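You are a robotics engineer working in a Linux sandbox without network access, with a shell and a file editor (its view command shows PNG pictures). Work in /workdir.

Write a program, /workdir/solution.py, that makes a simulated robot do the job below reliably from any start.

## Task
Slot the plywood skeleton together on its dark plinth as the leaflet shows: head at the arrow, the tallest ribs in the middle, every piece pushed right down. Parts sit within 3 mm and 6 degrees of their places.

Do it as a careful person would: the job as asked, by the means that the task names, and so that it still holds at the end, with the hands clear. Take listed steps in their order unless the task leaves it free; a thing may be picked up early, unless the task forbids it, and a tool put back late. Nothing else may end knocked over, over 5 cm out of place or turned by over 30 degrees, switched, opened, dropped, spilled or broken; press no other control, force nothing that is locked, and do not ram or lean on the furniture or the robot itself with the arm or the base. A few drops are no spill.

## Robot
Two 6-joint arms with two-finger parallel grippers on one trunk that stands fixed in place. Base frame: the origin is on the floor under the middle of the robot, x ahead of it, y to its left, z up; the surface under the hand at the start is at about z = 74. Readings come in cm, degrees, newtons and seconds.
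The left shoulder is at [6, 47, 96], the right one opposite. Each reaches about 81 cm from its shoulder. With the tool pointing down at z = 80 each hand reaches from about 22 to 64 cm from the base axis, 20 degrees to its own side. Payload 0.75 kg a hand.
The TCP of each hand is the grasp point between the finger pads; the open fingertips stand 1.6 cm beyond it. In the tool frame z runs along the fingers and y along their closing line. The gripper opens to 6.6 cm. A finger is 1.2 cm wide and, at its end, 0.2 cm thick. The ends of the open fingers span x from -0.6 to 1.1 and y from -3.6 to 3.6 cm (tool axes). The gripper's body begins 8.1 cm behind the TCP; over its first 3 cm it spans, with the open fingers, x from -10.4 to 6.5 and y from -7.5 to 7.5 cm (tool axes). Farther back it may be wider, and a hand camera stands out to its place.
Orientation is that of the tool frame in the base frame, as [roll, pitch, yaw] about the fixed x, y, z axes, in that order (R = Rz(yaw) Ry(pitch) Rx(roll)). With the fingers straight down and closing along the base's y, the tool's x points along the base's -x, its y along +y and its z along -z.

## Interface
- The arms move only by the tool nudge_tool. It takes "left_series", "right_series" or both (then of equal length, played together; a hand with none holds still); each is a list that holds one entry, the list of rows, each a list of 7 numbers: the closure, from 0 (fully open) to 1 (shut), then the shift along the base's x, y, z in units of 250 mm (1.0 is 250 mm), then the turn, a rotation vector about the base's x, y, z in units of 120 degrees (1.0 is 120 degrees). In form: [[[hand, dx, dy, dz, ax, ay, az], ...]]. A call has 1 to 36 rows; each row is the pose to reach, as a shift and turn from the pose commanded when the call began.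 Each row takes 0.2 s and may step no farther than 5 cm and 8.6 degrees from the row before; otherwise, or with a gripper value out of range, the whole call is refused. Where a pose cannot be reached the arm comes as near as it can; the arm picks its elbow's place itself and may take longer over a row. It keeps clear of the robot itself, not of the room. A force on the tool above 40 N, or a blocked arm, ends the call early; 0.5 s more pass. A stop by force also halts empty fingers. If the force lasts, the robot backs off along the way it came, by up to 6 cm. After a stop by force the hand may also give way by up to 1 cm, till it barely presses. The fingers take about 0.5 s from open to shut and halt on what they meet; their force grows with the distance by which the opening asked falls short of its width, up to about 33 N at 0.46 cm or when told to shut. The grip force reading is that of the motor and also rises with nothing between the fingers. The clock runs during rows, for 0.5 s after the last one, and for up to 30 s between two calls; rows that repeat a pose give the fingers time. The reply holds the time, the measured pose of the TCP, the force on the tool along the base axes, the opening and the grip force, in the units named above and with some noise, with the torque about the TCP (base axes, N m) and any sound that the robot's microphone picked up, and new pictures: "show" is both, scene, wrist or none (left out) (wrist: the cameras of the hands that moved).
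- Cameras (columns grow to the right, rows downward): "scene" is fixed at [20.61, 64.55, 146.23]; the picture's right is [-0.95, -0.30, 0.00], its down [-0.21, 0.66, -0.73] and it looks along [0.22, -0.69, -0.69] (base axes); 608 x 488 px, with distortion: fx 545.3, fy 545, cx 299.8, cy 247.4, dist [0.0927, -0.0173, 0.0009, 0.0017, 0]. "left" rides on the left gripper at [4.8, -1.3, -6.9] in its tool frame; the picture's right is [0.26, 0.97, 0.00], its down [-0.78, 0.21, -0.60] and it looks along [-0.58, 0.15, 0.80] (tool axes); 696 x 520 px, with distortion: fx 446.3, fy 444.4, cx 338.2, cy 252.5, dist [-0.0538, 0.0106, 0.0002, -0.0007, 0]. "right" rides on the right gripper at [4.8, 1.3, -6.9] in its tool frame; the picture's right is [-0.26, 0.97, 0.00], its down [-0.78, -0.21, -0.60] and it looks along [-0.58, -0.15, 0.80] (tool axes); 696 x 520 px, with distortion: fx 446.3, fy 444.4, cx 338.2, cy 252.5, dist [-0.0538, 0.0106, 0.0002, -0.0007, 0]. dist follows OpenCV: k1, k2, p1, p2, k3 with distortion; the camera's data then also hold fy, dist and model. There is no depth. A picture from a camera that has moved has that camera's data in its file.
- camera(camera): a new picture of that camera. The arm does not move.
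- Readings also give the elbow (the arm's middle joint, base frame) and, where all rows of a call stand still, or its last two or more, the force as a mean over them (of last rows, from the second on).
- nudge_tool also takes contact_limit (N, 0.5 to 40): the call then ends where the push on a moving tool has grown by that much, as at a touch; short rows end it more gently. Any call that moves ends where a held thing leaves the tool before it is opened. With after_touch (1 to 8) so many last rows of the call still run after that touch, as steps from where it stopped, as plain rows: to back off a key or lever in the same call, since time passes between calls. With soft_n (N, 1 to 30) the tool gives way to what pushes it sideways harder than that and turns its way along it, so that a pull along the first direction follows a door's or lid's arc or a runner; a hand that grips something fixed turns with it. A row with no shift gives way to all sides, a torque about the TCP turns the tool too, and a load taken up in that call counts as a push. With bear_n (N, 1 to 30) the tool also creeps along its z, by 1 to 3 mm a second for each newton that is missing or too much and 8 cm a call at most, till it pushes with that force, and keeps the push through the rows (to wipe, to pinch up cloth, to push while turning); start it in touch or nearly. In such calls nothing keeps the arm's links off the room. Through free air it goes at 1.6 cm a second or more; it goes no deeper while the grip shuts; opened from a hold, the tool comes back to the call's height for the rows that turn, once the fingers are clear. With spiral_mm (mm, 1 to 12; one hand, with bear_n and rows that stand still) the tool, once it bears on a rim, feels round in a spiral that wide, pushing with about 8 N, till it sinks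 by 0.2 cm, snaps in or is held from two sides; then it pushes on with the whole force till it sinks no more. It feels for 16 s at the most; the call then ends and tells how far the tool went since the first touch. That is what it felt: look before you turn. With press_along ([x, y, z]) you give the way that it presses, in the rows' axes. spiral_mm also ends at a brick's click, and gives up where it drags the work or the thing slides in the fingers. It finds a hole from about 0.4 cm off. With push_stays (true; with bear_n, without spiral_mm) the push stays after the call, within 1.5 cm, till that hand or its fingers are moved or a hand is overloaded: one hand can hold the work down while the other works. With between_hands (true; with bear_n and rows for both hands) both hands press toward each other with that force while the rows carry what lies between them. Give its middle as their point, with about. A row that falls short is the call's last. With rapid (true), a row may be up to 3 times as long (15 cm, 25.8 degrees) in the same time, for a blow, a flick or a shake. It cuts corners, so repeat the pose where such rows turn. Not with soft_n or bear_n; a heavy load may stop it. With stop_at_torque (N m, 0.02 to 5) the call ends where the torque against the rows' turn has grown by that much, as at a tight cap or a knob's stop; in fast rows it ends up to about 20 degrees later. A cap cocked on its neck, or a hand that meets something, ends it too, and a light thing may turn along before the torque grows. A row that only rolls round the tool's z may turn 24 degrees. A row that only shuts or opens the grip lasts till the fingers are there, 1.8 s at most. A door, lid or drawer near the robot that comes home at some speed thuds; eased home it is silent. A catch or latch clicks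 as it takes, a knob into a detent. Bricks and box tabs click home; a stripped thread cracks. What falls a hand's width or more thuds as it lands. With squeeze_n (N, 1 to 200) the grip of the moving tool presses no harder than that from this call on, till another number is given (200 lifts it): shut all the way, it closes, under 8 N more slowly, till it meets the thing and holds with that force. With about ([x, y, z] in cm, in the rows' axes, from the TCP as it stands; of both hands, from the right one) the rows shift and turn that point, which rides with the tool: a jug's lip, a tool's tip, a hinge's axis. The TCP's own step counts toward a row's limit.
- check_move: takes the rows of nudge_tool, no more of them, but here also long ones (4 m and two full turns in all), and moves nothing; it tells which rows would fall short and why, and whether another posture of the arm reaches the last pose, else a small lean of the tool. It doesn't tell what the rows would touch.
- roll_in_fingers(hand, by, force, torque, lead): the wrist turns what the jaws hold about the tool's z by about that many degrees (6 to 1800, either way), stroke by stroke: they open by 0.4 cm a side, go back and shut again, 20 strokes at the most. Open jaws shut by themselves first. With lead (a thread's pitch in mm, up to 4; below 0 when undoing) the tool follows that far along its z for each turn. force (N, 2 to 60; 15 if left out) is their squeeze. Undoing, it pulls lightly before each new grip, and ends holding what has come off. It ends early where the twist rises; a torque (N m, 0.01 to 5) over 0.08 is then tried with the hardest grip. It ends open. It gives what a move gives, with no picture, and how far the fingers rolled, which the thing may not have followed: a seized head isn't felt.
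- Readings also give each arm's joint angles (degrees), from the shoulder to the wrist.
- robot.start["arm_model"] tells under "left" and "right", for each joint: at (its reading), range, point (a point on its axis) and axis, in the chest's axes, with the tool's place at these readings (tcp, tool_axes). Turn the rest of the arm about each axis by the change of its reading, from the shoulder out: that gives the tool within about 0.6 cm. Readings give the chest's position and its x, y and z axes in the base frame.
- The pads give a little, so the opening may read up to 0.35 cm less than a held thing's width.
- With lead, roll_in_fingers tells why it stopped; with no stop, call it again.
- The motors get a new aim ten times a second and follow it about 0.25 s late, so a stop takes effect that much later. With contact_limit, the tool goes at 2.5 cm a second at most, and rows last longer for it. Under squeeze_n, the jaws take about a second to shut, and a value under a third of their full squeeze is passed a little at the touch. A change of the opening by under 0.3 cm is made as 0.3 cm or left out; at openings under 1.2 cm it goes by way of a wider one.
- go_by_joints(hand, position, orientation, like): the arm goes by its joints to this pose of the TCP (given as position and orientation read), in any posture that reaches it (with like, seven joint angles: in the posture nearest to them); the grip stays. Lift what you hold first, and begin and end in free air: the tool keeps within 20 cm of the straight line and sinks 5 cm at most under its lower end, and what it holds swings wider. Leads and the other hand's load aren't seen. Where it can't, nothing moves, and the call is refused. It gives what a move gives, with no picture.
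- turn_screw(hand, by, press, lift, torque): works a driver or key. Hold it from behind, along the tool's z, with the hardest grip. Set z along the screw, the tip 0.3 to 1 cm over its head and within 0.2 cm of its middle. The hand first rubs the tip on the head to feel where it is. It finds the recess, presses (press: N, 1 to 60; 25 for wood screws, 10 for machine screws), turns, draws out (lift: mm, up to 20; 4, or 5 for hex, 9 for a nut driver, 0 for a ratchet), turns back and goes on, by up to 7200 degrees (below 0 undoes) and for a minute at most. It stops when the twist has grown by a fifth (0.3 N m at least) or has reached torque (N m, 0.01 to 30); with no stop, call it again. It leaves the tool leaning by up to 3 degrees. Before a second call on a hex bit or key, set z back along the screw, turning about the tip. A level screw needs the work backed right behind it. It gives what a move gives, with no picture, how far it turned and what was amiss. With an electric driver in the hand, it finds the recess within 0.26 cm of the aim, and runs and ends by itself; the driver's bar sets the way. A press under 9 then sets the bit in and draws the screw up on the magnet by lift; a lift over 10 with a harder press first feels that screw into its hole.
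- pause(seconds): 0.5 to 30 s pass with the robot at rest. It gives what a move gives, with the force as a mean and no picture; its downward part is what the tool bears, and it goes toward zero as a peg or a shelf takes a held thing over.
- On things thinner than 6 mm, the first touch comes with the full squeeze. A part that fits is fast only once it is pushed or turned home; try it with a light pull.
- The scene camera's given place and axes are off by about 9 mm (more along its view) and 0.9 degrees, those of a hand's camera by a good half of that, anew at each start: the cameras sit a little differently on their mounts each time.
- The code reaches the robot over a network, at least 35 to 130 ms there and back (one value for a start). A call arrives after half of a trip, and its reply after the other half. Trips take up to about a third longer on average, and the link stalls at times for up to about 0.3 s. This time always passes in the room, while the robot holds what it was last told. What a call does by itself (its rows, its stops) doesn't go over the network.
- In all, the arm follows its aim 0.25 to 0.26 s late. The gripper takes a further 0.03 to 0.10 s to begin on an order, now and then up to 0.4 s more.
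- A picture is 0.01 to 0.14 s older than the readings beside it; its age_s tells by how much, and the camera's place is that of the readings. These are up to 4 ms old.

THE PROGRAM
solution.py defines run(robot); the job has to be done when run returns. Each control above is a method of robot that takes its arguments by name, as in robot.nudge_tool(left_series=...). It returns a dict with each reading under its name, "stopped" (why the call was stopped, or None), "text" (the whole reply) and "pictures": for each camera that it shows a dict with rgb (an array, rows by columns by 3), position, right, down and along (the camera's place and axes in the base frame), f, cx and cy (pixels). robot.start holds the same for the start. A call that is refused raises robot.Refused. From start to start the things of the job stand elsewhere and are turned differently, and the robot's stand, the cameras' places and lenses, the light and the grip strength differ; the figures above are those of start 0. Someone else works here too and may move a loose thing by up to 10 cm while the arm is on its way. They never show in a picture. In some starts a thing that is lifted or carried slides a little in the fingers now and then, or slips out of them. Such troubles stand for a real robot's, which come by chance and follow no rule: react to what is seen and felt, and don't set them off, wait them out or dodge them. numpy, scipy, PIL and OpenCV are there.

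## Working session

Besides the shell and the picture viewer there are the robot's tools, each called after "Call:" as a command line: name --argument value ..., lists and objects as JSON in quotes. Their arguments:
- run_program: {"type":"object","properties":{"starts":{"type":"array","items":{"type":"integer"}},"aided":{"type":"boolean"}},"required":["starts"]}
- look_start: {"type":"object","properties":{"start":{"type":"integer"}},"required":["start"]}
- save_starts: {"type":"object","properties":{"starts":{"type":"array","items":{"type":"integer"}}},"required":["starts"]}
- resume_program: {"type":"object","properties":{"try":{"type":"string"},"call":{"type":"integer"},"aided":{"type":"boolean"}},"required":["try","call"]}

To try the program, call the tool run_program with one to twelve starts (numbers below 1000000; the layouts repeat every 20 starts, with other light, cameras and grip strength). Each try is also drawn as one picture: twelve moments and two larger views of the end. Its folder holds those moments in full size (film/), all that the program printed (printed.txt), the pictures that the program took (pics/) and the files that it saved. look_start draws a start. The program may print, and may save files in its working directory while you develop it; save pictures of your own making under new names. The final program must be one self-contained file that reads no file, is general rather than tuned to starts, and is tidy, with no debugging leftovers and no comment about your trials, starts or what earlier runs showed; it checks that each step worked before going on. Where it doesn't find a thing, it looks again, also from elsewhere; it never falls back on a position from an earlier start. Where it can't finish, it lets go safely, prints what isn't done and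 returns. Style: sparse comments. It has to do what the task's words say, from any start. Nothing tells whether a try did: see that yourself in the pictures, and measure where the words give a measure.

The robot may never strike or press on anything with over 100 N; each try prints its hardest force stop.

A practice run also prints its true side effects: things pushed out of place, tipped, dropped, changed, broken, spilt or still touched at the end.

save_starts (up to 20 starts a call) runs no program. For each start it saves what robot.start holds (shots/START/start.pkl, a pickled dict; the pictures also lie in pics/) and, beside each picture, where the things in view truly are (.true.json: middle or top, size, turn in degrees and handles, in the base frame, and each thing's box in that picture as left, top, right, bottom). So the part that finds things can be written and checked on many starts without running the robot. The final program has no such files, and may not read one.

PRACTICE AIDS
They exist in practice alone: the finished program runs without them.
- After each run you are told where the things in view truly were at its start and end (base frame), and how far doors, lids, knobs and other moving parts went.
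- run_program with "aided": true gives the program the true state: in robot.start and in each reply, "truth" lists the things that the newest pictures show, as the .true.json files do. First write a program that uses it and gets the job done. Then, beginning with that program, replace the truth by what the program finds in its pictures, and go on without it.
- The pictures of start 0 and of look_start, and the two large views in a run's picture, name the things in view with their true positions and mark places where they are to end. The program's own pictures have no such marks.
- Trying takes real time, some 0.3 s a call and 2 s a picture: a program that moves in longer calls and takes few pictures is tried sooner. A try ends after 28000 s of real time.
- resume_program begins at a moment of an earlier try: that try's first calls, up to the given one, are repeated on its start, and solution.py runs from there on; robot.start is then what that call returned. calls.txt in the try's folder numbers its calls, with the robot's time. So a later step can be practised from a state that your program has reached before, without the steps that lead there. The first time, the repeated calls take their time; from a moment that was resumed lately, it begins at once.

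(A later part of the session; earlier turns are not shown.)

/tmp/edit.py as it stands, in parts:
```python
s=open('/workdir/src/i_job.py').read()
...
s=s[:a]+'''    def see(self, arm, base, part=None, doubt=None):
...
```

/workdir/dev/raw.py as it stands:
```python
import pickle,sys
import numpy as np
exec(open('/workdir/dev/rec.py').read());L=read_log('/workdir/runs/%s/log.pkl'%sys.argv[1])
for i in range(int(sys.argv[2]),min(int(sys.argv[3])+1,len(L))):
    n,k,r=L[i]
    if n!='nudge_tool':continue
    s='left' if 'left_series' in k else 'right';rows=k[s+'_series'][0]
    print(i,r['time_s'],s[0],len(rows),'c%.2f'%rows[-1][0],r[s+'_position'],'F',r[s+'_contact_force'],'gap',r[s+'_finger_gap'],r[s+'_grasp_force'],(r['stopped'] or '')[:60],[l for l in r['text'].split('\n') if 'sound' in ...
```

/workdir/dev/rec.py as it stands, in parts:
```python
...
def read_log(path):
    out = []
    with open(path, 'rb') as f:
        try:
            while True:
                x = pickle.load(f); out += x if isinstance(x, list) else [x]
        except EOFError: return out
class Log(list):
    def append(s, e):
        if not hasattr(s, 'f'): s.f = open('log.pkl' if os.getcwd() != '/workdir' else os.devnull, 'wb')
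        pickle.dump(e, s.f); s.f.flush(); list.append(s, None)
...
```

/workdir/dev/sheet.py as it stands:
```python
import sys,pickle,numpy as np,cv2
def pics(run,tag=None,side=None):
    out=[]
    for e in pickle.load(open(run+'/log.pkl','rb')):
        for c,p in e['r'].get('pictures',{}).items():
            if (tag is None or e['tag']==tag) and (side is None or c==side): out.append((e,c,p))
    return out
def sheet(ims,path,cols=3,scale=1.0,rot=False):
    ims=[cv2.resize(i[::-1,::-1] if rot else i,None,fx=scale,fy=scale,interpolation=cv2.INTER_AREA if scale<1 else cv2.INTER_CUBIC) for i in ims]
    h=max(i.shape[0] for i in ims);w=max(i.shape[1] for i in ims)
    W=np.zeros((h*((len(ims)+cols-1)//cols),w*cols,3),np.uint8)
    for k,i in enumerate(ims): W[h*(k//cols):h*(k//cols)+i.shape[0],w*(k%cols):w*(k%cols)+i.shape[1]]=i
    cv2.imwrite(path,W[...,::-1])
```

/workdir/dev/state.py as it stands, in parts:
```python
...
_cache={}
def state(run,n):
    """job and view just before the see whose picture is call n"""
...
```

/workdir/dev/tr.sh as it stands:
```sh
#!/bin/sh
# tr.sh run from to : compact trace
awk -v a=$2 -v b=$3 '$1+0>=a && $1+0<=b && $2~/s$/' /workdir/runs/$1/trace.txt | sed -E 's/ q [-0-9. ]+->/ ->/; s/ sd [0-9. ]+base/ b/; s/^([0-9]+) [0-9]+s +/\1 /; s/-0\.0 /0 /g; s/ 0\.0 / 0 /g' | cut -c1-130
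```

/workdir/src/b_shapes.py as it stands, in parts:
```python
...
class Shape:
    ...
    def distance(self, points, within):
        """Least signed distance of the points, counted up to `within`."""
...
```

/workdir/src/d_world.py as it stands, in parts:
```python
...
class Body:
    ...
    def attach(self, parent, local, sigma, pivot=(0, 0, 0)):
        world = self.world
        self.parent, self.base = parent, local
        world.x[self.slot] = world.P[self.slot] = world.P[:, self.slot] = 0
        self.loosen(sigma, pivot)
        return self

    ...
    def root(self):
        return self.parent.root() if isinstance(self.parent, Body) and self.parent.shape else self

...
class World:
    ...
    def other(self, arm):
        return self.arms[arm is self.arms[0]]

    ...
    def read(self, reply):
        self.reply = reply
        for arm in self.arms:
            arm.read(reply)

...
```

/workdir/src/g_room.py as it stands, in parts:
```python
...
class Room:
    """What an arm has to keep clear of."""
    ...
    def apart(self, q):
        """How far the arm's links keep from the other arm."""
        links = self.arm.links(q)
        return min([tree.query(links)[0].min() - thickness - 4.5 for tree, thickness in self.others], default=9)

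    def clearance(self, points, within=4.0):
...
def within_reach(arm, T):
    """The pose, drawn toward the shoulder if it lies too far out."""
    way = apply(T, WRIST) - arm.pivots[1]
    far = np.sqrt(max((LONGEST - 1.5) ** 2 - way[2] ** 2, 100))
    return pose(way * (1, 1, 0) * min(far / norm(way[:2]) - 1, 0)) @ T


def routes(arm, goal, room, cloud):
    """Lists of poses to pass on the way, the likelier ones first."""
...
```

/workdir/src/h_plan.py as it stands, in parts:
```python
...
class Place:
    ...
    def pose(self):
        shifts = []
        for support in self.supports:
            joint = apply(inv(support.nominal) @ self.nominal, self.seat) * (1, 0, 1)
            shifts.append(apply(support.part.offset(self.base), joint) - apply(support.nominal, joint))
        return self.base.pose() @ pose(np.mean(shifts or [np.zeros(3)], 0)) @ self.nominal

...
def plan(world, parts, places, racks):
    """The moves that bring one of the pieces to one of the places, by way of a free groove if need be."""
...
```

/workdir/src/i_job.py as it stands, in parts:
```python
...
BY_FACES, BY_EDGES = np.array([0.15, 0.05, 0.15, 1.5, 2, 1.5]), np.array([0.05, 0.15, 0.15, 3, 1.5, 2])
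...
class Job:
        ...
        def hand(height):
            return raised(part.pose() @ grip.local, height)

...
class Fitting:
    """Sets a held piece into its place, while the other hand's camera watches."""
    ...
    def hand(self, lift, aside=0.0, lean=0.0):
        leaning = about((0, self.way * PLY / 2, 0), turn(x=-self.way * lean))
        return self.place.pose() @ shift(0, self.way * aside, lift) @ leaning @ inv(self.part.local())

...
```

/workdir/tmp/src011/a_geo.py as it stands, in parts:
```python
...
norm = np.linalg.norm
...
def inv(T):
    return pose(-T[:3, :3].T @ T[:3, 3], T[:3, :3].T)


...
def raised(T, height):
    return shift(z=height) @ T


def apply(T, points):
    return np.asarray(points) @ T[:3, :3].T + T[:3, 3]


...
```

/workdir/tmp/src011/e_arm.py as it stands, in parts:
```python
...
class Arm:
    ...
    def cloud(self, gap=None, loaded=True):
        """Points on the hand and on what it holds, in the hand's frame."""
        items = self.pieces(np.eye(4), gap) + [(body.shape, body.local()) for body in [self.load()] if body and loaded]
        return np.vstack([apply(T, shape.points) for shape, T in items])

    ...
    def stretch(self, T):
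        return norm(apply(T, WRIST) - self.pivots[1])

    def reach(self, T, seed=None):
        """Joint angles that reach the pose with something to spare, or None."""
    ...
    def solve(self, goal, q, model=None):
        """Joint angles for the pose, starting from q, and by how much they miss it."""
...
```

```bash
cd /workdir && cat dev/lib.py; for s in 8 2 6 10 11; do echo == $s; grep -v '^ ' runs/013_start$s/trace.txt | tail -8 | cut -c1-150; done
```

```text
import glob,pickle,sys,time
exec(''.join(open(f).read() for f in sorted(glob.glob('/workdir/src/[a-y]_*.py'))),globals())
sys.path.insert(0,'/workdir/dev')
from sheet import sheet
np.set_printoptions(precision=2,suppress=True,linewidth=170)
def overlay(world,view,scale=1.0,crop=None,bodies=None,gamma=.75):
    scene=world.known();world.draw(view,scene);C=inv(view.arm.camera.pose())
    im=cv2.resize((255*(view.rgb/255.)**gamma).astype(np.uint8),None,fx=scale,fy=scale,interpolation=cv2.INTER_CUBIC if scale>1 else cv2.INTER_AREA);U=[]
    for i,b in enumerate(scene):
        M=C@b.pose();P=view.samples(b.shape,M,i,3/min(scale,1))[0];u=view.pixels(apply(M,P))
        for x,y in np.round((u+.5)*scale-.5).astype(int): im[y,x]=(0,255,255) if b.shape.colour=='wood' else (255,0,255)
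        if crop is not None and b in crop:U.append(u*scale)
    if U and len(np.vstack(U)):
        U=np.vstack(U);a=np.maximum(U.min(0)-30,0).astype(int);b=(U.max(0)+30).astype(int);im=im[a[1]:b[1],a[0]:b[0]]
    return np.ascontiguousarray(im[::-1,::-1])
exec(open('/workdir/dev/rec.py').read(),globals())
def load(run): return [(n,k,_unpack(r)) for n,k,r in read_log(f'/workdir/runs/{run}/log.pkl')]
== 8
133 213s   mv2 lag -0.5 -1.4 2.9 q 0.1 -0.3 0.1 0.1 -0.2 0.1 -> 0.0 -1.9 -0.1 |-0.3 -0.3 0.0
136 216s  see r 97998 err 0.3 0.3 -0.4 |-0.1 0.4 0.7 sd 0.5 0.4 0.4 base 44.00 5.64 -97.0
136 216s PICK tallest rib Le(0,11)t20 c0.4
139 222s  see l 98999999
144 230s  gap 1.22 0.0 0.7 0.3 |-0.1 0.0 -0.0
144 230s PUT plinth 1.0 0.0
Traceback (most recent call last):
<run_path>.Trouble: the left arm finds no free way
== 2
189 308s   mv2 lag 0.0 0.8 2.8 q -0.0 -0.1 -0.3 0.2 0.3 0.2 -> -0.0 1.1 -0.2 |0.2 0.1 -0.1
192 310s  see l 9798988 err -0.1 -0.2 0.2 |-0.3 -0.3 -0.8 sd 0.6 0.4 0.5 base 52.29 -4.07 -88.5
192 310s PICK tall rib Re(0,9)t40 c1.7
195 316s  see r 99-9-9
200 324s  gap 1.22 -0.0 -0.5 -0.7 |-0.1 0.0 0.0
200 324s PUT plinth -3.0 0.0
Traceback (most recent call last):
<run_path>.Trouble: the right arm finds no free way
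== 6
251 385s   mv3 lag 0.5 1.8 2.5 q -0.0 0.2 -0.7 0.4 0.4 0.3 -> 0.5 2.2 -0.5 |0.4 0.2 -0.3
254 388s  see l 9877988 err -0.0 -0.2 0.0 |0.1 0.3 -0.4 sd 0.6 0.2 0.5 base 48.56 -4.35 -84.9
254 388s PICK tall rib Re(0,9)t30 c1.1
257 394s  see r 98-7-7
262 402s  gap 1.20 -0.0 -0.5 -0.6 |-0.1 0.0 -0.0
262 402s PUT plinth -3.0 0.0
Traceback (most recent call last):
<run_path>.Trouble: the right arm finds no free way
== 10
278 373s   mv3 lag -0.5 1.1 4.0 q 0.1 -0.6 0.3 0.0 -0.3 -0.2 -> -0.2 1.4 1.0 |0.4 -0.4 0.2
281 376s  see l 9889998 err 0.1 -0.0 0.2 |-0.2 -0.2 -0.7 sd 0.6 0.3 0.4 base 48.68 -6.61 -95.1
281 376s PICK tall rib Re(0,9)t25 c1.0
284 382s  see r 9999-8
289 389s  gap 1.22 0.0 -0.6 0.3 |-0.2 0.0 -0.0
289 389s PUT plinth -3.0 0.0
Traceback (most recent call last):
<run_path>.Trouble: the right arm finds no free way
== 11
344 474s   mv1 lag 0.8 1.1 2.6 q 0.2 -0.3 -0.0 -0.3 -0.2 0.3 -> 1.4 0.9 -0.4 |-0.0 -0.5 -0.1
347 477s  see l X88889899 err 0.1 0.3 0.2 |-0.5 -0.5 -0.6 sd 0.5 0.6 0.5 base 48.90 -12.15 -81.9
347 477s PICK short rib Re(0,7)t10 c0.6
351 487s  see r 8-8999
356 495s  gap 1.23 0.0 0.3 -1.6 |0.1 0.0 0.0
356 495s PUT plinth -5.0 0.0
Traceback (most recent call last):
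<run_path>.Trouble: the right arm finds no free way
```

```bash
cd /workdir && tail -12 runs/013_start2/trace.txt | cut -c1-150; cat > tmp/d1.py <<'E'
exec(open('dev/state.py').read())
for run,n in (('013_start2',195),('013_start11',351)):
    job,view=state(run,n);w=job.world;arm=view.arm
    log=_cache[run][0]
    loose=[p for p in job.parts if p.root() is not job.plinth]
    w.read(log[-1][2])
    part=min(loose,key=lambda p:norm((p.pose()-arm.pose())[:2,3]))
    part.attach(arm,inv(arm.pose())@raised(part.pose(),2.5),BY_EDGES)
    print(run,part.name,arm.pose()[:3,3],w.other(arm).pose()[:3,3],w.other(arm).q)
    room=Room(arm);cloud=arm.cloud()
    print('clear',room.clearance(apply(arm.pose(),cloud)),room.apart(arm.q),'top',room.top)
    for h in (0.5,1,2,3,5,8,12,16):
        T=within_reach(arm,raised(arm.pose(),h));P=apply(T,cloud)
        d=[(round(s.distance(apply(M,P),4),2),s.colour) for s,M in room.things]
        print(h,T[:3,3],arm.stretch(T),sorted(d)[:3],arm.reach(T) is not None)
E
python tmp/d1.py
```

```text
  File "solution.py", line 1470, in put
    Fitting(self, move).run()
    ~~~~~~~~~~~~~~~~~~~~~~~^^
  File "solution.py", line 1575, in run
    self.arrive()
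    ~~~~~~~~~~~^^
  File "solution.py", line 1520, in arrive
    travel(arm, above)
    ~~~~~~^^^^^^^^^^^^
  File "solution.py", line 1159, in travel
    raise Trouble(f'the {arm.side} arm finds no free way')
<run_path>.Trouble: the right arm finds no free way
013_start2 tall rib [ 39.5  -30.27  86.32] [ 29.9   33.94 103.1 ] [ 28.59 -19.87 113.44   0.24  81.93   5.79]
clear 1.6777419623885548 63.59349863754838 top 90.39617978510138
0.5 [ 39.5  -30.27  86.82] 35.4188056972368 [(np.float64(2.17), 'grey'), (np.float64(3.29), 'wood'), (np.float64(3.3), 'wood')] True
1 [ 39.5  -30.27  87.32] 35.52717428857006 [(np.float64(2.66), 'grey'), (np.float64(3.3), 'wood'), (np.float64(3.3), 'wood')] True
2 [ 39.5  -30.27  88.32] 35.76390281770256 [(np.float64(3.3), 'wood'), (np.float64(3.51), 'wood'), (np.float64(3.66), 'grey')] True
3 [ 39.5  -30.27  89.32] 36.02684244528948 [(np.float64(3.31), 'wood'), (np.float64(3.94), 'wood'), (4, 'black')] True
5 [ 39.5  -30.27  91.32] 36.62904094055685 [(np.float64(3.36), 'wood'), (4, 'black'), (4, 'brown')] True
8 [ 39.5  -30.27  94.32] 37.71361207436788 [(4, 'black'), (4, 'brown'), (4, 'grey')] True
12 [ 39.5  -30.27  98.32] 39.46926732269631 [(4, 'black'), (4, 'brown'), (4, 'grey')] True
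16 [ 39.5  -30.27 102.32] 41.53708692584278 [(4, 'black'), (4, 'brown'), (4, 'grey')] True
013_start11 short rib [33.48  5.18 84.67] [ 29.52  34.39 102.57] [ 28.61 -19.83 114.34  -1.95  83.47   3.99]
clear 1.6716391457732214 18.821265069737404 top 90.36197367201855
0.5 [33.48  5.18 85.17] 56.88283264166593 [(np.float64(2.16), 'grey'), (np.float64(3.26), 'wood'), (4, 'black')] True
1 [33.48  5.18 85.67] 56.97624023678006 [(np.float64(2.66), 'grey'), (np.float64(3.26), 'wood'), (4, 'black')] True
2 [33.48  5.18 86.67] 57.17571648766873 [(np.float64(3.4), 'wood'), (np.float64(3.65), 'grey'), (4, 'black')] True
3 [33.48  5.18 87.67] 57.39192591503854 [(np.float64(3.79), 'wood'), (4, 'black'), (4, 'brown')] True
5 [33.44  5.11 89.67] 57.79999999999999 [(4, 'black'), (4, 'brown'), (4, 'grey')] True
8 [33.01  4.34 92.67] 57.79999999999999 [(4, 'black'), (4, 'brown'), (4, 'grey')] True
12 [32.29  3.07 96.67] 57.8 [(4, 'black'), (4, 'brown'), (4, 'grey')] True
16 [ 31.39   1.49 100.67] 57.800000000000004 [(4, 'black'), (4, 'brown'), (4, 'grey')] True
```

```bash
cd /workdir && cat > tmp/d1.py <<'E'
exec(open('dev/state.py').read())
for run,n in (('013_start2',195),('013_start11',351)):
    job,view=state(run,n);w=job.world;arm=view.arm
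    log=_cache[run][0]
    free=next(f for f in ([p for p in s if not p.part] for s in job.steps) if f)
    loose=[p for p in job.parts if p.root() is not job.plinth and p.name==free[0].name]
    m=plan(w,loose,free,job.racks)[0];part=m.part
    w.read(log[-1][2])
    part.attach(arm,inv(m.grip.held)@m.flip,BY_EDGES)
    f=Fitting(job,m)
    room, cloud = Room(arm, alone=True), arm.cloud()
    poses = [within_reach(arm, f.hand(f.lead + h, *f.slant)) for h in np.arange(1.5, 30)]
    goal = next(T for T in poses if room.clearance(apply(T, cloud)) > 0.9)
    end=arm.reach(goal);print(run,m.arm.side,goal[:3,3],arm.q,end)
    room=Room(arm)
    margins = [min(room.clearance(apply(T, cloud)), room.apart(q)) for T, q in ((arm.pose(), arm.q), (goal, end))];print(margins)
    for vias in itertools.islice(routes(arm,goal,room,cloud),4):
        corners = [arm.q]
        for T in vias:
            corners.append(arm.solve(T, corners[-1] if len(corners) <= (len(vias) + 1) // 2 else end)[0])
        corners.append(end)
        print(np.array(corners))
        for a,b in zip(corners,corners[1:]):
            print([round(float(room.clearance(apply(arm.hand(q)[0],cloud))),1) for q in np.linspace(a,b,9)])
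E
python tmp/d1.py
```

```text
013_start2 right [52.03 -1.23 91.4 ] [   4.58   13.57  120.07   51.35   58.77 -124.22] [ 34.17  49.25  46.2   37.75  66.39 -69.92]
[np.float64(1.8814405824556908), np.float64(1.2824057500853894)]
[[   4.58   13.57  120.07   51.35   58.77 -124.22]
 [   4.58    9.69  118.41   48.87   62.43 -119.38]
 [   4.59   -1.04  105.27   42.58   79.68 -101.62]
 [  34.17   38.19   46.21   35.36   75.44  -63.12]
 [  34.17   46.19   46.2    36.96   68.87  -67.96]
 [  34.17   49.25   46.2    37.75   66.39  -69.92]]
[1.9, 2.3, 2.6, 3.0, 3.3, 3.3, 3.3, 3.3, 3.4]
[3.4, 3.2, 3.1, 3.5, 4.0, 4.0, 4.0, 4.0, 4.0]
[4.0, 4.0, 4.0, 4.0, 4.0, 4.0, 4.0, 3.4, 2.5]
[2.5, 1.6, 0.7, 0.4, 0.6, 0.7, 0.9, 1.0, 1.2]
[1.2, 1.2, 1.3, 1.3, 1.4, 1.4, 1.3, 1.3, 1.3]
[[   4.58   13.57  120.07   51.35   58.77 -124.22]
 [   4.58    9.69  118.41   48.87   62.43 -119.38]
 [   4.58    1.31  110.46   43.89   74.06 -106.83]
 [  34.17   42.45   46.21   36.13   71.93  -65.65]
 [  34.17   46.19   46.2    36.96   68.87  -67.96]
 [  34.17   49.25   46.2    37.75   66.39  -69.92]]
[1.9, 2.3, 2.6, 3.0, 3.3, 3.3, 3.3, 3.3, 3.4]
[3.4, 3.3, 3.3, 3.3, 3.6, 4.0, 4.0, 4.0, 4.0]
[4.0, 4.0, 4.0, 4.0, 4.0, 4.0, 3.4, 0.8, 0.6]
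[0.6, 0.7, 0.7, 0.8, 0.9, 1.0, 1.0, 1.1, 1.2]
[1.2, 1.2, 1.3, 1.3, 1.4, 1.4, 1.3, 1.3, 1.3]
[[   4.58   13.57  120.07   51.35   58.77 -124.22]
 [   4.58    9.69  118.41   48.87   62.43 -119.38]
 [   4.59   -2.3    99.94   41.88   84.68  -97.24]
 [  34.17   34.36   46.22   34.81   78.62  -60.92]
 [  34.17   46.19   46.2    36.96   68.87  -67.96]
 [  34.17   49.25   46.2    37.75   66.39  -69.92]]
[1.9, 2.3, 2.6, 3.0, 3.3, 3.3, 3.3, 3.3, 3.4]
[3.4, 3.1, 3.1, 4.0, 4.0, 4.0, 4.0, 4.0, 4.0]
[4.0, 4.0, 4.0, 4.0, 4.0, 4.0, 4.0, 4.0, 4.0]
[4.0, 4.0, 3.4, 2.0, 0.6, 0.5, 0.8, 1.0, 1.2]
[1.2, 1.2, 1.3, 1.3, 1.4, 1.4, 1.3, 1.3, 1.3]
[[   4.58   13.57  120.07   51.35   58.77 -124.22]
 [   4.58    9.69  118.41   48.87   62.43 -119.38]
 [   4.58    4.16  114.21   45.52   69.24 -111.65]
 [  34.17   46.08   46.2    36.93   68.96  -67.89]
 [  34.17   46.19   46.2    36.96   68.87  -67.96]
 [  34.17   49.25   46.2    37.75   66.39  -69.92]]
[1.9, 2.3, 2.6, 3.0, 3.3, 3.3, 3.3, 3.3, 3.4]
[3.4, 3.3, 3.3, 3.4, 3.4, 3.4, 3.6, 3.8, 4.0]
[4.0, 2.9, 4.0, 4.0, 4.0, 3.8, 2.7, 0.5, 1.2]
[1.2, 1.2, 1.2, 1.2, 1.2, 1.2, 1.2, 1.2, 1.2]
[1.2, 1.2, 1.3, 1.3, 1.4, 1.4, 1.3, 1.3, 1.3]
013_start11 right [47.98 -7.39 89.6 ] [ 60.69  48.27  52.3    5.68  72.26 -26.89] [ 40.69  46.35  46.38   8.69  83.75 -53.7 ]
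[np.float64(1.9695338339504165), np.float64(1.3732747683645887)]
[[ 60.69  48.27  52.3    5.68  72.26 -26.89]
 [ 60.69  47.    48.9    5.54  76.9  -26.41]
 [ 60.69  35.13  46.44   5.36  91.15 -25.06]
 [ 40.69  35.12  46.41   8.62  94.81 -52.03]
 [ 40.69  43.24  46.39   8.64  86.82 -53.24]
 [ 40.69  46.35  46.38   8.69  83.75 -53.7 ]]
[2.0, 2.3, 2.7, 3.1, 3.3, 3.4, 3.6, 3.7, 3.9]
[3.9, 4.0, 4.0, 4.0, 4.0, 4.0, 4.0, 4.0, 4.0]
[4.0, 4.0, 4.0, 4.0, 4.0, 4.0, 4.0, 4.0, 3.0]
[3.0, 2.4, 2.1, 1.5, 0.7, 0.6, 0.7, 0.9, 1.1]
[1.1, 1.2, 1.2, 1.3, 1.3, 1.4, 1.3, 1.3, 1.4]
[[ 60.69  48.27  52.3    5.68  72.26 -26.89]
 [ 60.69  47.    48.9    5.54  76.9  -26.41]
 [ 60.69  39.48  46.43   5.38  86.84 -25.46]
 [ 40.69  39.47  46.4    8.61  90.53 -52.67]
 [ 40.69  43.24  46.39   8.64  86.82 -53.24]
 [ 40.69  46.35  46.38   8.69  83.75 -53.7 ]]
[2.0, 2.3, 2.7, 3.1, 3.3, 3.4, 3.6, 3.7, 3.9]
[3.9, 4.0, 4.0, 4.0, 4.0, 4.0, 4.0, 4.0, 4.0]
[4.0, 4.0, 4.0, 4.0, 4.0, 4.0, 4.0, 2.4, 0.5]
[0.5, 0.5, 0.6, 0.7, 0.8, 0.8, 0.9, 1.0, 1.1]
[1.1, 1.2, 1.2, 1.3, 1.3, 1.4, 1.3, 1.3, 1.4]
[[ 60.69  48.27  52.3    5.68  72.26 -26.89]
 [ 60.69  47.    48.9    5.54  76.9  -26.41]
 [ 60.69  31.18  46.45   5.37  95.06 -24.69]
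 [ 40.69  31.18  46.42   8.68  98.69 -51.43]
 [ 40.69  43.24  46.39   8.64  86.82 -53.24]
 [ 40.69  46.35  46.38   8.69  83.75 -53.7 ]]
[2.0, 2.3, 2.7, 3.1, 3.3, 3.4, 3.6, 3.7, 3.9]
[3.9, 4.0, 4.0, 4.0, 4.0, 4.0, 4.0, 4.0, 4.0]
[4.0, 4.0, 4.0, 4.0, 4.0, 4.0, 4.0, 4.0, 4.0]
[4.0, 4.0, 3.8, 2.6, 2.1, 1.0, 0.6, 0.8, 1.1]
[1.1, 1.2, 1.2, 1.3, 1.3, 1.4, 1.3, 1.3, 1.4]
[[ 60.69  48.27  52.3    5.68  72.26 -26.89]
 [ 60.69  47.    48.9    5.54  76.9  -26.41]
 [ 60.69  43.18  46.42   5.42  83.17 -25.81]
 [ 40.69  43.17  46.39   8.64  86.89 -53.23]
 [ 40.69  43.24  46.39   8.64  86.82 -53.24]
 [ 40.69  46.35  46.38   8.69  83.75 -53.7 ]]
[2.0, 2.3, 2.7, 3.1, 3.3, 3.4, 3.6, 3.7, 3.9]
[3.9, 4.0, 4.0, 4.0, 4.0, 4.0, 4.0, 4.0, 4.0]
[4.0, 4.0, 4.0, 4.0, 4.0, 3.5, 2.9, 2.8, 1.1]
[1.1, 1.1, 1.1, 1.1, 1.1, 1.1, 1.1, 1.1, 1.1]
[1.1, 1.2, 1.2, 1.3, 1.3, 1.4, 1.3, 1.3, 1.4]
```

```bash
cd /workdir && grep -n "PICK" runs/013_start13/trace.txt | tail -7; n=$(grep "PICK tail" runs/013_start13/trace.txt | head -1 | cut -d' ' -f1); dev/tr.sh 013_start13 $n 9999 | grep -v "mv[0-9][0-9]" | cut -c1-110 | tail -150 | head -125
```

```text
266:370 519s PICK shortest rib Lf(-2,4)t25 c2.2
290:404 566s PICK tail bone Rf(0,3)t10 c0.5
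322:443 620s PICK tail bone Lf(0,3)t30 c2.1
351:480 670s PICK neck crosspiece Le(0,1)t5 c0.7
386:524 726s PICK skull half Lf(-1,2)t5 c0.6
416:563 779s PICK skull half Rf(-0,3)t5 c0.3
437:591 816s PICK skull half Lf(-1,2)t10 c0.6
430 mv1 lag 0.8 -0.9 1.3 -> 0.9 -0.8 17.3 |-0.1 0 0.3
431 mv3 lag 0 -1.3 0.1 -> 0.1 -1.4 11.6 |-0.4 0.4 0.0
432 see l 9799999898897 err -1.1 -1.2 11.9 |-0.1 1.3 0.7 sunk 0.7 b 47.68 6.84 -97.8
433 mv3 lag -0.2 -0.6 0.1 -> -0.1 -0.6 9.6 |0.1 0.2 -0.1
434 see l 9798989898879 err 0.3 -3.1 8.8 |-1.5 -1.2 -1.4 sunk 0.6 b 47.65 6.85 -97.8
435 mv4 lag -1.1 -0.7 0 -> -1.0 -0.7 7.0 |0.2 0.1 0.1
436 see l 9899999798888 err 0.9 0 6.6 |0.8 0.3 -0.3 sunk 0.9 b 47.64 6.85 -97.8
437 mv2 lag 0.8 -0.5 1.8 -> 1.0 -0.4 6.4 |0.1 -0.2 0.0
438 see l 9899889798999 err 0.9 0.3 6.7 |0.9 0.5 1.4 sunk 1.3 b 47.59 6.81 -97.8
439 mv3 lag 1.0 0.6 2.4 -> 0.9 0.8 4.5 |0.1 -0.2 0.1
440 see l 9899999898898 err 0.9 -0.2 3.9 |-1.1 -0.9 -1.8 sunk 1.0 b 47.59 6.83 -97.8
443 see l 9799998898999 err 0.2 -0.5 -0.2 |-1.0 0.1 -1.4 sunk 1.2 b 47.60 6.81 -97.9
443 PICK tail bone Lf(0,3)t30 c2.1
445 see l 898
451 gap 0.49 -2.2 0 -0.9 |0.0 0.4 0.0
451 PUT plinth 11.6 0.0
453 vantage yaw 107 dip 28 dist 22
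456 see l -6-9-9-9-9-998 err -12.3 9.0 45.8 |-0.1 0.2 0.1 sunk 1.0 b 47.63 6.74 -98.1
457 see r 9779-9-9-98978 err -12.0 9.1 45.8 |-0.1 0.4 0 sunk 0.5 b 47.78 6.76 -97.9
458 mv2 lag -0.9 -0.6 -2.6 -> -1.1 -0.7 30.0 |0.2 0.1 -0.1
459 see l -6---9-9-8-988 err -0.9 -0.7 29.9 |0.2 0.2 -0.1 sunk 0.4 b 47.78 6.76 -97.9
460 see r 988979-9-9-988 err -0.7 -0.7 30.0 |0.2 0.2 0 sunk 0.4 b 47.79 6.76 -97.9
461 mv1 lag 1.8 0.6 -3.9 -> 1.7 0.9 28.1 |0.2 -0.1 -0.1
462 mv1 lag -0.8 -0.2 -1.2 -> -0.8 -0.2 30.8 |0.2 0.1 -0.1
463 mv1 lag 0.2 0.5 1.8 -> 0.1 0.4 33.8 |-0.1 -0.1 0.3
464 mv1 lag 0.1 -1.2 0 -> 0.2 -1.3 32.0 |-0.3 0.1 0.0
465 mv1 lag 0.5 -0.7 2.5 -> 0.7 -0.7 34.5 |-0.2 -0.2 -0.0
466 mv5 lag -0.3 0.2 0.5 -> -0.4 0.2 17.5 |0.1 0.1 -0.1
467 see r 9889-9-9-98979 err -0.3 -0.1 17.1 |-0.1 0.1 -0.2 sunk 0.1 b 47.78 6.80 -97.9
468 mv3 lag -0.5 1.6 -1.4 -> -0.7 1.6 10.1 |0.1 0.1 -0.2
469 see r 9979-9-9-87979 err -0.2 2.1 9.8 |0.4 0 -0.3 sunk -0.2 b 47.73 6.81 -97.8
470 mv1 lag 0 0.3 -0.3 -> -0.2 0.3 9.2 |0.1 0.2 0.2
471 see r 9889-9-9-98979 err -0.1 0.5 9.5 |0.4 0.5 0.4 sunk 0.1 b 47.75 6.78 -97.9
472 mv2 lag 1.2 0.8 2.6 -> 1.1 1.0 9.6 |0.2 -0.1 -0.1
473 see r 9869-9-9-99979 err 0.5 0.5 9.9 |-0.1 -0.6 -0.7 sunk 0.1 b 47.74 6.78 -97.7
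474 mv3 lag -0.2 -0.7 0 -> -0.2 -0.7 4.5 |-0.1 0.1 0.1
475 see r 9869-9-9-98978 err 0.1 -0.5 4.3 |-0.3 0.1 -0.5 sunk -0.1 b 47.75 6.80 -97.8
476 mv2 lag 0.9 -0.7 1.1 -> 1.0 -0.6 3.1 |-0.1 -0.1 -0.2
477 see r 988969-9-99978 err 0 0.3 2.8 |-0.4 -0.3 -0.2 sunk -0.1 b 47.74 6.80 -97.8
480 see r 987979-9-9-978 err 0.2 0.4 -0.1 |-0.1 -0.5 -1.6 sunk -0.1 b 47.76 6.82 -97.8
480 PICK neck crosspiece Le(0,1)t5 c0.7
484 see l 999
491 gap 4.88 0 -0.5 -0.4 |0.1 0 0.0
491 PUT plinth -13.4 0.0
492 vantage yaw 77 dip 28 dist 27
494 see l 98X989989788--8 err -3.6 -0.3 37.6 |0.1 0.2 0.4 sunk 0.1 b 47.93 6.80 -97.9
495 see r 9899997-8-9---9 err -3.7 -0.2 37.4 |0.1 0.1 0.3 sunk -0.3 b 47.95 6.83 -97.8
496 mv1 lag -0.1 0 -0.6 -> 0 0 27.9 |0.3 0.3 -0.2
497 see l 98X98-998799--8 err -0.5 -0.1 28.0 |0.3 0.3 -0.2 sunk 0 b 47.96 6.83 -97.8
498 see r 8999798-7-9---8 err 1.0 -1.7 28.5 |0.6 -0.4 -1.0 sunk 0.5 b 47.93 6.82 -97.8
499 mv1 lag 0.8 -1.5 0.9 -> 1.0 -1.4 28.9 |0.0 -0.5 -0.2
500 mv1 lag -1.9 -0.6 -1.0 -> -1.8 -0.8 27.0 |-0.1 0.2 0.0
501 mv1 lag -1.6 1.5 -2.6 -> -1.8 1.2 25.4 |0.4 0.3 -0.0
502 mv1 lag 0 0.4 -0.9 -> -0.1 0.3 27.1 |0.1 0.1 -0.1
503 mv3 lag 1.5 -0.4 0.7 -> 1.6 -0.2 17.7 |0.0 -0.4 0.1
504 see l 6X7978X765X---8 err -0.6 5.9 21.1 |-0.4 0.2 0.9 sunk 4.5 b 47.84 6.32 -97.8
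505 see r 9587878-8-9---8 err -0.2 -0.4 19.8 |-0.1 -0.4 -0.6 sunk 4.2 b 47.89 6.65 -97.8
506 mv1 lag 0.2 0 -0.4 -> 0.2 -0.1 15.6 |0.0 0 0.0
507 mv3 lag 0.7 -0.3 1.1 -> 0.8 -0.2 12.6 |0.0 -0.1 0.1
508 see l 989788988-87--8 err 0.2 1.6 10.2 |-0.2 0.5 1.6 sunk 0.4 b 47.96 7.17 -97.8
509 see r X-X9998-7-9---8 err 0 1.6 10.6 |-0.3 0.3 1.7 sunk 2.2 b 47.96 6.85 -97.8
510 mv3 lag 0.5 0.5 -0.2 -> 0.4 0.6 9.3 |0.1 -0.1 0.4
511 see l 989878978-8X--8 err 0.1 0.7 8.9 |0.1 0 0.3 sunk 0.8 b 47.95 6.84 -97.7
512 see r 9599998-7-9---8 err 0.2 0.5 8.3 |0.2 0.1 0.3 sunk 0.2 b 47.93 6.78 -97.9
513 mv1 lag 0.4 0.1 0.1 -> 0.4 0.2 7.1 |0.1 -0.1 -0.2
514 see l 989879889-87--8 err 0.1 0.2 7.0 |0.1 -0.1 -0.2 sunk -0.1 b 47.93 6.78 -97.9
515 see r 9-99999-7-9---8 err 0.2 0.1 6.8 |0.1 -0.3 -0.1 sunk -0.1 b 47.93 6.79 -97.9
516 mv2 lag -0.4 0 -0.5 -> -0.4 0 4.0 |0.2 0.1 0.0
517 see l 9898898-9-88--8 err 0.2 0.2 4.5 |0.3 0.2 0 sunk 0.2 b 47.93 6.77 -97.8
518 see r 9-99998-6-9---9 err 0.2 0.2 4.2 |0.4 0.2 0 sunk 0 b 47.91 6.79 -97.9
519 mv2 lag 0.1 0 1.8 -> 0.1 0 3.8 |0.0 -0.2 0.0
520 see l 9898798-9-89--8 err 0.1 -0.1 4.1 |-0.1 -0.1 0 sunk 0.1 b 47.92 6.81 -97.9
521 see r 9-99998-8-9---8 err 0.2 -0.1 3.7 |0.0 -0.2 0 sunk -0.3 b 47.90 6.81 -97.8
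524 see r 9-99999-8-9---9 err 0.1 -0.6 -0.5 |1.1 -0.3 -0.5 sunk -0.5 b 47.90 6.76 -97.8
524 PICK skull half Lf(-1,2)t5 c0.6
528 see l 88
535 gap 0.49 -2.3 0 -1.1 |0.0 0.2 0.0
535 PUT plinth -13.4 -1.4
536 vantage yaw 38 dip 28 dist 27
538 see l 99--9-6---8---98 err 1.6 -0.7 38.8 |0.7 0.9 0.5 sunk 0.3 b 47.96 6.81 -97.9
539 see r 8888888-8-9---99 err 1.7 -0.7 38.4 |0.8 0.7 0.6 sunk 0.2 b 47.89 6.82 -97.9
540 mv2 lag -0.6 0.8 -1.8 -> -0.8 -0.7 26.7 |-0.4 0.3 -0.0
541 see l 98--9-9---8---98 err -0.5 -0.8 26.9 |-0.4 0.3 -0.2 sunk 0.3 b 47.89 6.82 -97.9
542 see r 7888889-8-9---99 err -0.6 -0.8 26.7 |-0.4 0.3 -0.1 sunk 0.3 b 47.90 6.81 -97.8
543 mv1 lag 1.2 -0.8 -1.2 -> 0.7 1.3 26.8 |0.2 -0.1 -0.1
544 mv1 lag 1.1 0.3 -0.2 -> -0.5 1.1 27.8 |0.2 0.1 -0.2
545 mv1 lag 0.7 0.4 0 -> -0.5 0.7 28.0 |0.1 0.1 0.2
546 mv1 lag -0.5 1.0 0.1 -> -1.0 -0.7 28.1 |-0.1 0.2 -0.2
547 mv1 lag 1.3 -0.1 0.1 -> -0.1 1.3 28.1 |0 0.1 0.1
548 mv3 lag 0.6 -1.3 1.7 -> 1.2 0.8 18.8 |0 -0.2 0.0
549 see r 9788889-9-9---89 err 0.2 0.6 18.6 |-0.1 -0.4 0.1 sunk 0.1 b 47.87 6.78 -98.0
550 mv1 lag -0.1 -0.5 0.5 -> 0.5 0.1 16.5 |0.1 -0.1 0.1
551 mv3 lag 1.2 0.1 1.1 -> -0.2 1.3 12.6 |0.2 -0.1 0.1
552 see r 8889988-9-9---89 err 0.7 0.5 13.3 |0.1 0 0.1 sunk 0.3 b 47.88 6.80 -97.9
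553 mv2 lag 0.3 -0.7 2.1 -> 0.6 0.5 11.6 |0.1 0.1 0.1
554 see r 8788888-8-9---89 err 1.3 0.1 11.9 |0.1 -0.2 -0.2 sunk 0.4 b 47.91 6.80 -97.8
555 mv3 lag 0.8 -0.4 2.8 -> 0.3 1.0 9.8 |0.3 0 0.1
556 see r 9798888-9-9---89 err 0.8 0.4 9.7 |0.1 0.4 0.3 sunk 0.2 b 47.89 6.78 -97.9
557 mv3 lag 0.2 -0.8 1.5 -> 0.8 0.5 6.0 |0.1 -0.1 0.2
558 see r X788888-8-8---98 err 0.9 -0.4 4.2 |0.2 0 0.1 sunk -1.0 b 47.83 6.81 -97.9
559 mv2 lag -1.6 0.2 0.2 -> 0 -1.7 2.2 |-0.3 0.2 0.1
560 see r 8798888-8-9---89 err 0.7 -0.6 3.3 |-0.2 -0.2 0 sunk -0.2 b 47.88 6.81 -97.8
563 see r 8798888-8-9---X9 err -0.1 -0.7 -0.6 |1.7 -4.4 0 sunk 0 b 47.85 6.82 -97.8
563 PICK skull half Rf(-0,3)t5 c0.3
565 see r 88
571 gap 0.49 -0.6 0 0.0 |0.0 0.1 0.0
571 PUT rack 1.2 10.8
572 vantage yaw -100 dip 28 dist 27
575 see r 88 err -2.6 3.6 27.5 |9.9 0.5 0.5 b 31.52 -10.77 -1.7
576 see l 98 err -2.6 3.6 27.1 |9.9 0.5 0.5 b 31.57 -10.76 -1.8
577 mv2 lag 1.1 -1.1 -1.2 -> 1.3 1.5 12.3 |9.7 -0.4 -0.5
578 see r 87 err 1.4 1.4 12.4 |9.8 -0.3 -0.4 b 31.56 -10.76 -1.8
579 see l 98 err 1.3 1.4 12.1 |9.7 -0.3 -0.4 b 31.56 -10.75 -1.8
580 mv1 lag 0 -0.6 -1.4 -> 0 2.1 11.7 |10.0 0 0.1
581 mv1 lag 0.5 0.8 -0.6 -> 0.6 3.7 12.5 |10.3 -0.2 0.0
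582 mv1 lag 0.8 1.3 0.2 -> 0.8 4.2 13.3 |10.3 -0.2 0.0
583 mv1 lag -0.5 -0.3 -0.2 -> -0.6 2.3 12.8 |9.8 0.1 0.0
584 mv5 lag 0.9 2.7 2.5 -> 0.9 -1.0 7.1 |10.7 -0.4 -0.0
585 see l 98 err 0.8 -1.2 6.9 |10.2 0.1 -1.2 b 31.61 -10.77 -1.8
586 mv6 lag -1.0 0.5 0.2 -> -1.3 -0.3 -0.3 |-0.1 0.1 0.1
587 see l 97 err -1.2 -0.2 -0.2 |-0.2 0.8 -0.5 b 31.60 -10.77 -1.8
588 mv2 lag -0.5 0.7 2.8 -> -0.6 0.8 -0.2 |0.2 0 -0.2
591 see l 98 err -1.0 0.1 -0.1 |0.1 0.2 0.2 b 31.61 -10.78 -1.7
591 PICK skull half Lf(-1,2)t10 c0.6
594 see l 89
```

```bash
cd /workdir && ls runs/013_start13 | head -20; sed -n '464,469p' runs/013_start13/calls.txt | cut -c1-150; python dev/raw.py 013_start13 448 452;  python dev/raw.py 013_start13 465 468; python dev/raw.py 013_start4 1 9999 | tail -5 | cut -c1-220
```

```text
calls.txt
film
film.png
log.pkl
pics
printed.txt
see
solution.py
trace.txt
464 656.1 s nudge_tool
465 656.9 s nudge_tool
466 658.6 s nudge_tool
467 658.7 s camera
468 660.5 s nudge_tool
469 660.6 s camera
448 629.8 l 6 c0.71 [31.19, 27.29, 79.46] F [-0.8, -1.1, 4.8] gap 1.93 0.0  []
449 630.7 l 1 c0.71 [31.36, 27.44, 79.51] F [4.5, -7.1, -8.2] gap 1.93 0.1  []
450 631.6 l 2 c1.00 [31.44, 27.41, 79.58] F [0.8, -2.2, 0.9] gap 0.49 33.2  []
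451 633.6 l 7 c1.00 [31.29, 27.54, 82.04] F [1.2, 1.2, -8.5] gap 0.49 32.7  []
452 638.0 r 19 c0.81 [29.86, -32.94, 104.59] F [8.6, 5.9, 4.9] gap 1.28 0.1  []
465 656.9 l 1 c1.00 [46.3, -4.12, 87.59] F [15.3, -26.6, -1.0] gap 0.49 33.1  []
466 658.6 l 6 c1.00 [46.23, -4.04, 85.89] F [2.1, -3.1, 4.6] gap 0.49 33.0  []
468 660.5 l 4 c1.00 [46.21, -3.88, 85.19] F [3.1, -6.2, 4.1] gap 0.49 32.8  []
221 323.2 l 2 c0.60 [34.25, 26.22, 89.1] F [-1.1, 1.9, -2.9] gap 2.66 0.1  []
222 324.4 l 3 c0.60 [34.21, 26.13, 87.8] F [0.5, -0.1, 5.9] gap 2.66 0.0  []
223 326.2 l 6 c0.60 [34.29, 26.07, 85.39] F [0.9, -0.5, 5.5] gap 2.66 0.1  []
224 327.2 l 2 c1.00 [34.3, 26.09, 85.35] F [3.8, -1.9, 0.0] gap 1.24 25.3  []
225 329.4 l 7 c1.00 [34.33, 26.1, 87.54] F [0.6, -0.8, 0.9] gap 0.0 19.7 stopped in row 6 (left hand): the held thing left the tool;  []
```

```bash
cd /workdir && cp solution.py tmp/solution013.py && cat > solution.py <<'E'
import cv2
def run(robot):
    def go(dz, c=1.0, show=None, **k):
        r = robot.nudge_tool(left_series=[[[c, 0, 0, dz / 25, 0, 0, 0]] * 2], **({'show': show} if show else {}), **k)
        print(r['time_s'], r['left_position'], r['left_finger_gap'], r['left_grasp_force'], r['stopped'])
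        return r
    robot.camera(camera='left')
    r = robot.pause(seconds=3); print(r['left_finger_gap'])
    for i in range(10):
        r = go(0.4, show='wrist' if i % 2 else None)
        if r['stopped']: break
    robot.camera(camera='left')
E
```

```text
(no output)
```

Call:
resume_program --try "013_start4" --call 224

```text
start 4: the program ran to its end; ended at 341 s after 13 calls; force stops 0; side effects: dn rib2 is still touched; picture: runs/014_start4/film.png
truly, at the start (base frame, cm): dark plinth middle [48.8, 11.8, 74.7], turned -94.0 degrees; pair of legs middle [34.0, 19.0, 78.0], turned -92.0 degrees; pair of legs middle [33.5, 2.7, 78.0], turned -87.0 degrees; backbone middle [58.8, 7.8, 77.0], turned -90.0 degrees; shortest rib middle [34.6, 36.9, 78.0], turned -92.0 degrees; short rib middle [34.3, -11.7, 78.9], turned -87.0 degrees; tall rib middle [34.2, 26.1, 79.8], turned -92.0 degrees; tallest rib middle [34.9, 44.1, 80.7], turned -92.0 degrees; tallest rib middle [33.9, -4.5, 80.7], turned -87.0 degrees; tall rib middle [34.6, -15.3, 79.8], turned -87.0 degrees; short rib middle [34.4, 29.7, 78.9], turned -92.0 degrees; shortest rib middle [34.1, 22.6, 78.0], turned -92.0 degrees; tail bone middle [34.8, 40.5, 76.5], turned -92.0 degrees; tail bone middle [34.1, -8.1, 76.5], turned -87.0 degrees; neck crosspiece middle [33.7, -0.9, 75.9], turned -87.0 degrees; skull half middle [34.4, 33.3, 76.3], turned -2.0 degrees
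truly, at the end (base frame, cm): dark plinth middle [48.8, 11.8, 74.7], turned -94.0 degrees; pair of legs middle [49.5, 20.8, 78.0], turned -94.0 degrees; pair of legs middle [48.1, 2.8, 78.0], turned -94.0 degrees; backbone middle [48.7, 10.6, 80.8], turned -94.0 degrees; shortest rib middle [34.6, 36.9, 78.0], turned -92.0 degrees; short rib middle [34.3, -11.7, 78.9], turned -87.0 degrees; tall rib middle [34.1, 26.1, 82.9], turned -92.0 degrees; tallest rib middle [48.9, 12.8, 84.2], turned -94.0 degrees; tallest rib middle [48.8, 10.8, 84.2], turned -94.0 degrees; tall rib middle [34.6, -15.3, 79.8], turned -87.0 degrees; short rib middle [34.4, 29.7, 78.9], turned -92.0 degrees; shortest rib middle [34.1, 22.5, 78.0], turned -92.0 degrees; tail bone middle [34.8, 40.5, 76.5], turned -92.0 degrees; tail bone middle [34.1, -8.1, 76.5], turned -87.0 degrees; neck crosspiece middle [33.7, -0.9, 75.9], turned -87.0 degrees; skull half middle [34.4, 33.3, 76.3], turned -2.0 degrees
1.24
332.0 [34.19, 26.1, 85.35] 1.24 25.3 None
333.0 [34.03, 26.16, 85.49] 1.24 24.7 None
334.1 [34.0, 26.2, 85.82] 1.22 25.7 None
335.1 [34.0, 26.2, 86.25] 1.22 24.7 None
336.1 [34.01, 26.22, 86.71] 1.22 24.8 None
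337.1 [34.03, 26.21, 87.02] 1.22 24.7 None
338.1 [34.04, 26.22, 87.36] 1.22 24.3 None
339.1 [34.04, 26.18, 87.78] 1.22 24.9 None
340.2 [34.11, 26.14, 88.21] 1.22 25.1 None
341.2 [34.2, 26.12, 88.62] 1.22 25.3 None
```

```bash
cd /workdir && ls runs/014_start4/pics; python - <<'E'
import cv2,glob,numpy as np
fs=sorted(glob.glob('runs/014_start4/pics/*left.png'))
ims=[cv2.imread(f)[::-1,::-1] for f in (fs[0],fs[3],fs[-1])]
ims=[cv2.resize((255*(i[0:330,170:520]/255.)**.6).astype(np.uint8),None,fx=1.3,fy=1.3,interpolation=cv2.INTER_CUBIC) for i in ims]
cv2.imwrite('tmp/a.png',np.hstack(ims))
E
python - <<'E'
import numpy as np,pickle
exec(open('/workdir/dev/rec.py').read());L=read_log('/workdir/runs/013_start4/log.pkl')
print(np.array(L[225][1]['left_series'][0])*[1,25,25,25,120,120,120]);print(L[225][2]['text'][:400])
E
```

```text
260_left.json
260_left.png
263_left.json
263_left.png
265_left.json
265_left.png
267_left.json
267_left.png
270_left.json
270_left.png
272_left.json
272_left.png
273_left.json
273_left.png
[[ 1.    0.24 -0.1   0.53 -0.28 -0.72  0.41]
 [ 1.    0.27 -0.11  1.18 -0.38 -0.9   0.39]
 [ 1.    0.25 -0.1   1.69 -0.39 -0.9   0.38]
 [ 1.    0.22 -0.09  2.19 -0.39 -0.9   0.36]
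 [ 1.    0.2  -0.08  2.7  -0.4  -0.9   0.35]
 [ 1.    0.17 -0.06  3.21 -0.41 -0.9   0.33]
 [ 1.    0.17 -0.06  3.21 -0.41 -0.9   0.33]]
time_s: 329.4
left_position: [34.33, 26.1, 87.54]
left_orientation: [-179.4, 10.4, 88.4]
left_contact_force: [0.6, -0.8, 0.9]
left_moment: [0.06, 0.3, 0.02]
left_finger_gap: 0.0
left_grasp_force: 19.7
left_joint angles: [31.1, 6.6, 0.0, 120.0, 12.3, 49.4, -68.2]
left_elbow: [14.0, 42.09, 125.1]
right_position: [35.67, 1.97, 91.22]
right_orientation: [-170.8, 28.5, -130.0]
right_contact_force: [-0.
```

View /workdir/tmp/a.png

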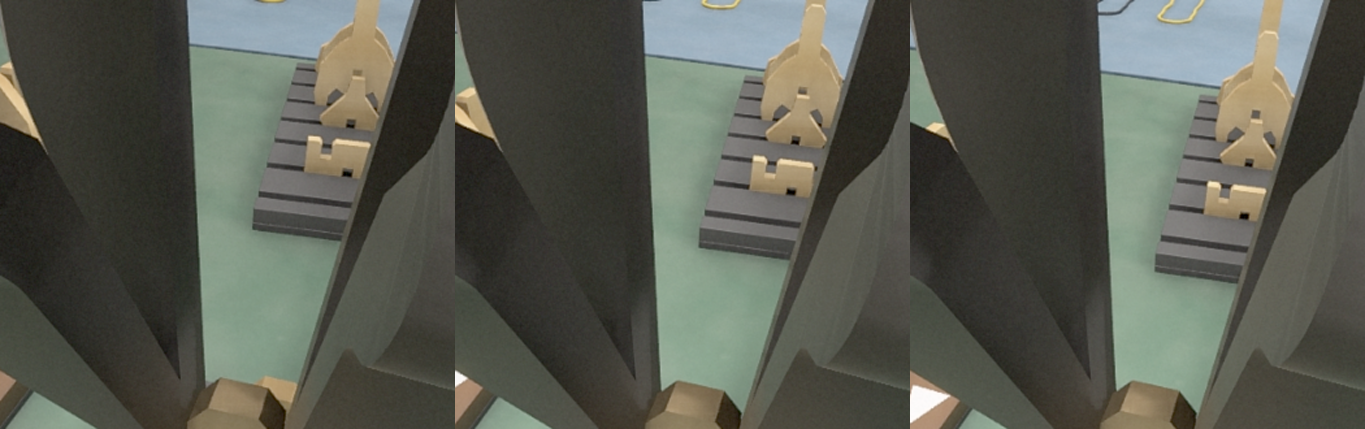

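```bash
cd /workdir && cat > solution.py <<'E'
import numpy as np
def run(robot):
    def go(rows):
        rows = (np.array(rows) / [1, 25, 25, 25, 120, 120, 120]).tolist()
        r = robot.nudge_tool(left_series=[rows])
        print(r['time_s'], r['left_position'], r['left_finger_gap'], r['stopped'])
        return r['stopped']
    if go([[1,.24,-.1,.53,-.28,-.72,.41],[1,.27,-.11,1.18,-.38,-.9,.39],[1,.25,-.1,1.69,-.39,-.9,.38],[1,.22,-.09,2.19,-.39,-.9,.36],[1,.2,-.08,2.7,-.4,-.9,.35],[1,.17,-.06,3.21,-.41,-.9,.33],[1,.17,-.06,3.21,-.41,-.9,.33]]): return
    if go([[1,0,0,z,0,0,0] for z in range(1,13)]): return
    for i in range(10):
        if go([[1,6*np.sin(a),8*np.cos(a)-8,2*np.sin(2*a),0,0,0] for a in np.linspace(0,4*np.pi,36)]): return
E
```

```text
(no output)
```

Call:
resume_program --try "013_start4" --call 224

```text
start 4: the program ran to its end; ended at 341 s after 3 calls; force stops 0; side effects: none; picture: runs/015_start4/film.png
truly, at the start (base frame, cm): dark plinth middle [48.8, 11.8, 74.7], turned -94.0 degrees; pair of legs middle [34.0, 19.0, 78.0], turned -92.0 degrees; pair of legs middle [33.5, 2.7, 78.0], turned -87.0 degrees; backbone middle [58.8, 7.8, 77.0], turned -90.0 degrees; shortest rib middle [34.6, 36.9, 78.0], turned -92.0 degrees; short rib middle [34.3, -11.7, 78.9], turned -87.0 degrees; tall rib middle [34.2, 26.1, 79.8], turned -92.0 degrees; tallest rib middle [34.9, 44.1, 80.7], turned -92.0 degrees; tallest rib middle [33.9, -4.5, 80.7], turned -87.0 degrees; tall rib middle [34.6, -15.3, 79.8], turned -87.0 degrees; short rib middle [34.4, 29.7, 78.9], turned -92.0 degrees; shortest rib middle [34.1, 22.6, 78.0], turned -92.0 degrees; tail bone middle [34.8, 40.5, 76.5], turned -92.0 degrees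; tail bone middle [34.1, -8.1, 76.5], turned -87.0 degrees; neck crosspiece middle [33.7, -0.9, 75.9], turned -87.0 degrees; skull half middle [34.4, 33.3, 76.3], turned -2.0 degrees
truly, at the end (base frame, cm): dark plinth middle [48.8, 11.8, 74.7], turned -94.0 degrees; pair of legs middle [49.5, 20.8, 78.0], turned -94.0 degrees; pair of legs middle [48.1, 2.8, 78.0], turned -94.0 degrees; backbone middle [48.7, 10.6, 80.8], turned -94.0 degrees; shortest rib middle [34.6, 36.9, 78.0], turned -92.0 degrees; short rib middle [34.3, -11.7, 78.9], turned -87.0 degrees; tall rib middle [47.5, 29.4, 74.3], turned -31.0 degrees; tallest rib middle [48.9, 12.8, 84.2], turned -94.0 degrees; tallest rib middle [48.8, 10.8, 84.2], turned -94.0 degrees; tall rib middle [34.6, -15.3, 79.8], turned -87.0 degrees; short rib middle [34.4, 29.7, 78.9], turned -92.0 degrees; shortest rib middle [34.1, 22.5, 78.0], turned -92.0 degrees; tail bone middle [34.8, 40.5, 76.5], turned -92.0 degrees; tail bone middle [34.1, -8.1, 76.5], turned -87.0 degrees; neck crosspiece middle [33.7, -0.9, 75.9], turned -87.0 degrees; skull half middle [34.4, 33.3, 76.3], turned -2.0 degrees
329.3 [34.27, 26.16, 87.89] 1.24 None
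332.3 [34.73, 25.84, 99.8] 1.21 None
340.8 [34.47, 25.85, 101.04] 0.0 stopped in row 36 (left hand): the held thing left the tool; the commanded pose is now the measured one
```

```bash
cd /workdir && cat > solution.py <<'E'
import numpy as np
def run(robot):
    def go(rows, **k):
        rows = (np.array(rows) / [1, 25, 25, 25, 120, 120, 120]).tolist()
        r = robot.nudge_tool(left_series=[rows], **k)
        print(r['time_s'], r['left_position'], r['left_finger_gap'], r['stopped'])
        return r['stopped']
    go([[.6,0,0,0,0,0,0]]*2)
    go([[.6,0,0,z,0,0,0] for z in (1,2,3,4)])
    go([[.6,0,0,0,0,0,a] for a in np.linspace(7.5,90,12)], about=[0.0,-0.1,-1.5])
    go([[.6,0,0,-z,0,0,0] for z in (1,2,3,4,4)], show='wrist')
    go([[1,0,0,0,0,0,0]]*2)
    if go([[1,0,0,z,0,0,0] for z in np.arange(.5,15,.8)]): return
    for i in range(12):
        if go([[1,6*np.sin(a),8*np.cos(a)-8,2*np.sin(2*a),0,0,0] for a in np.linspace(0,4*np.pi,36)]): return
E
```

```text
(no output)
```

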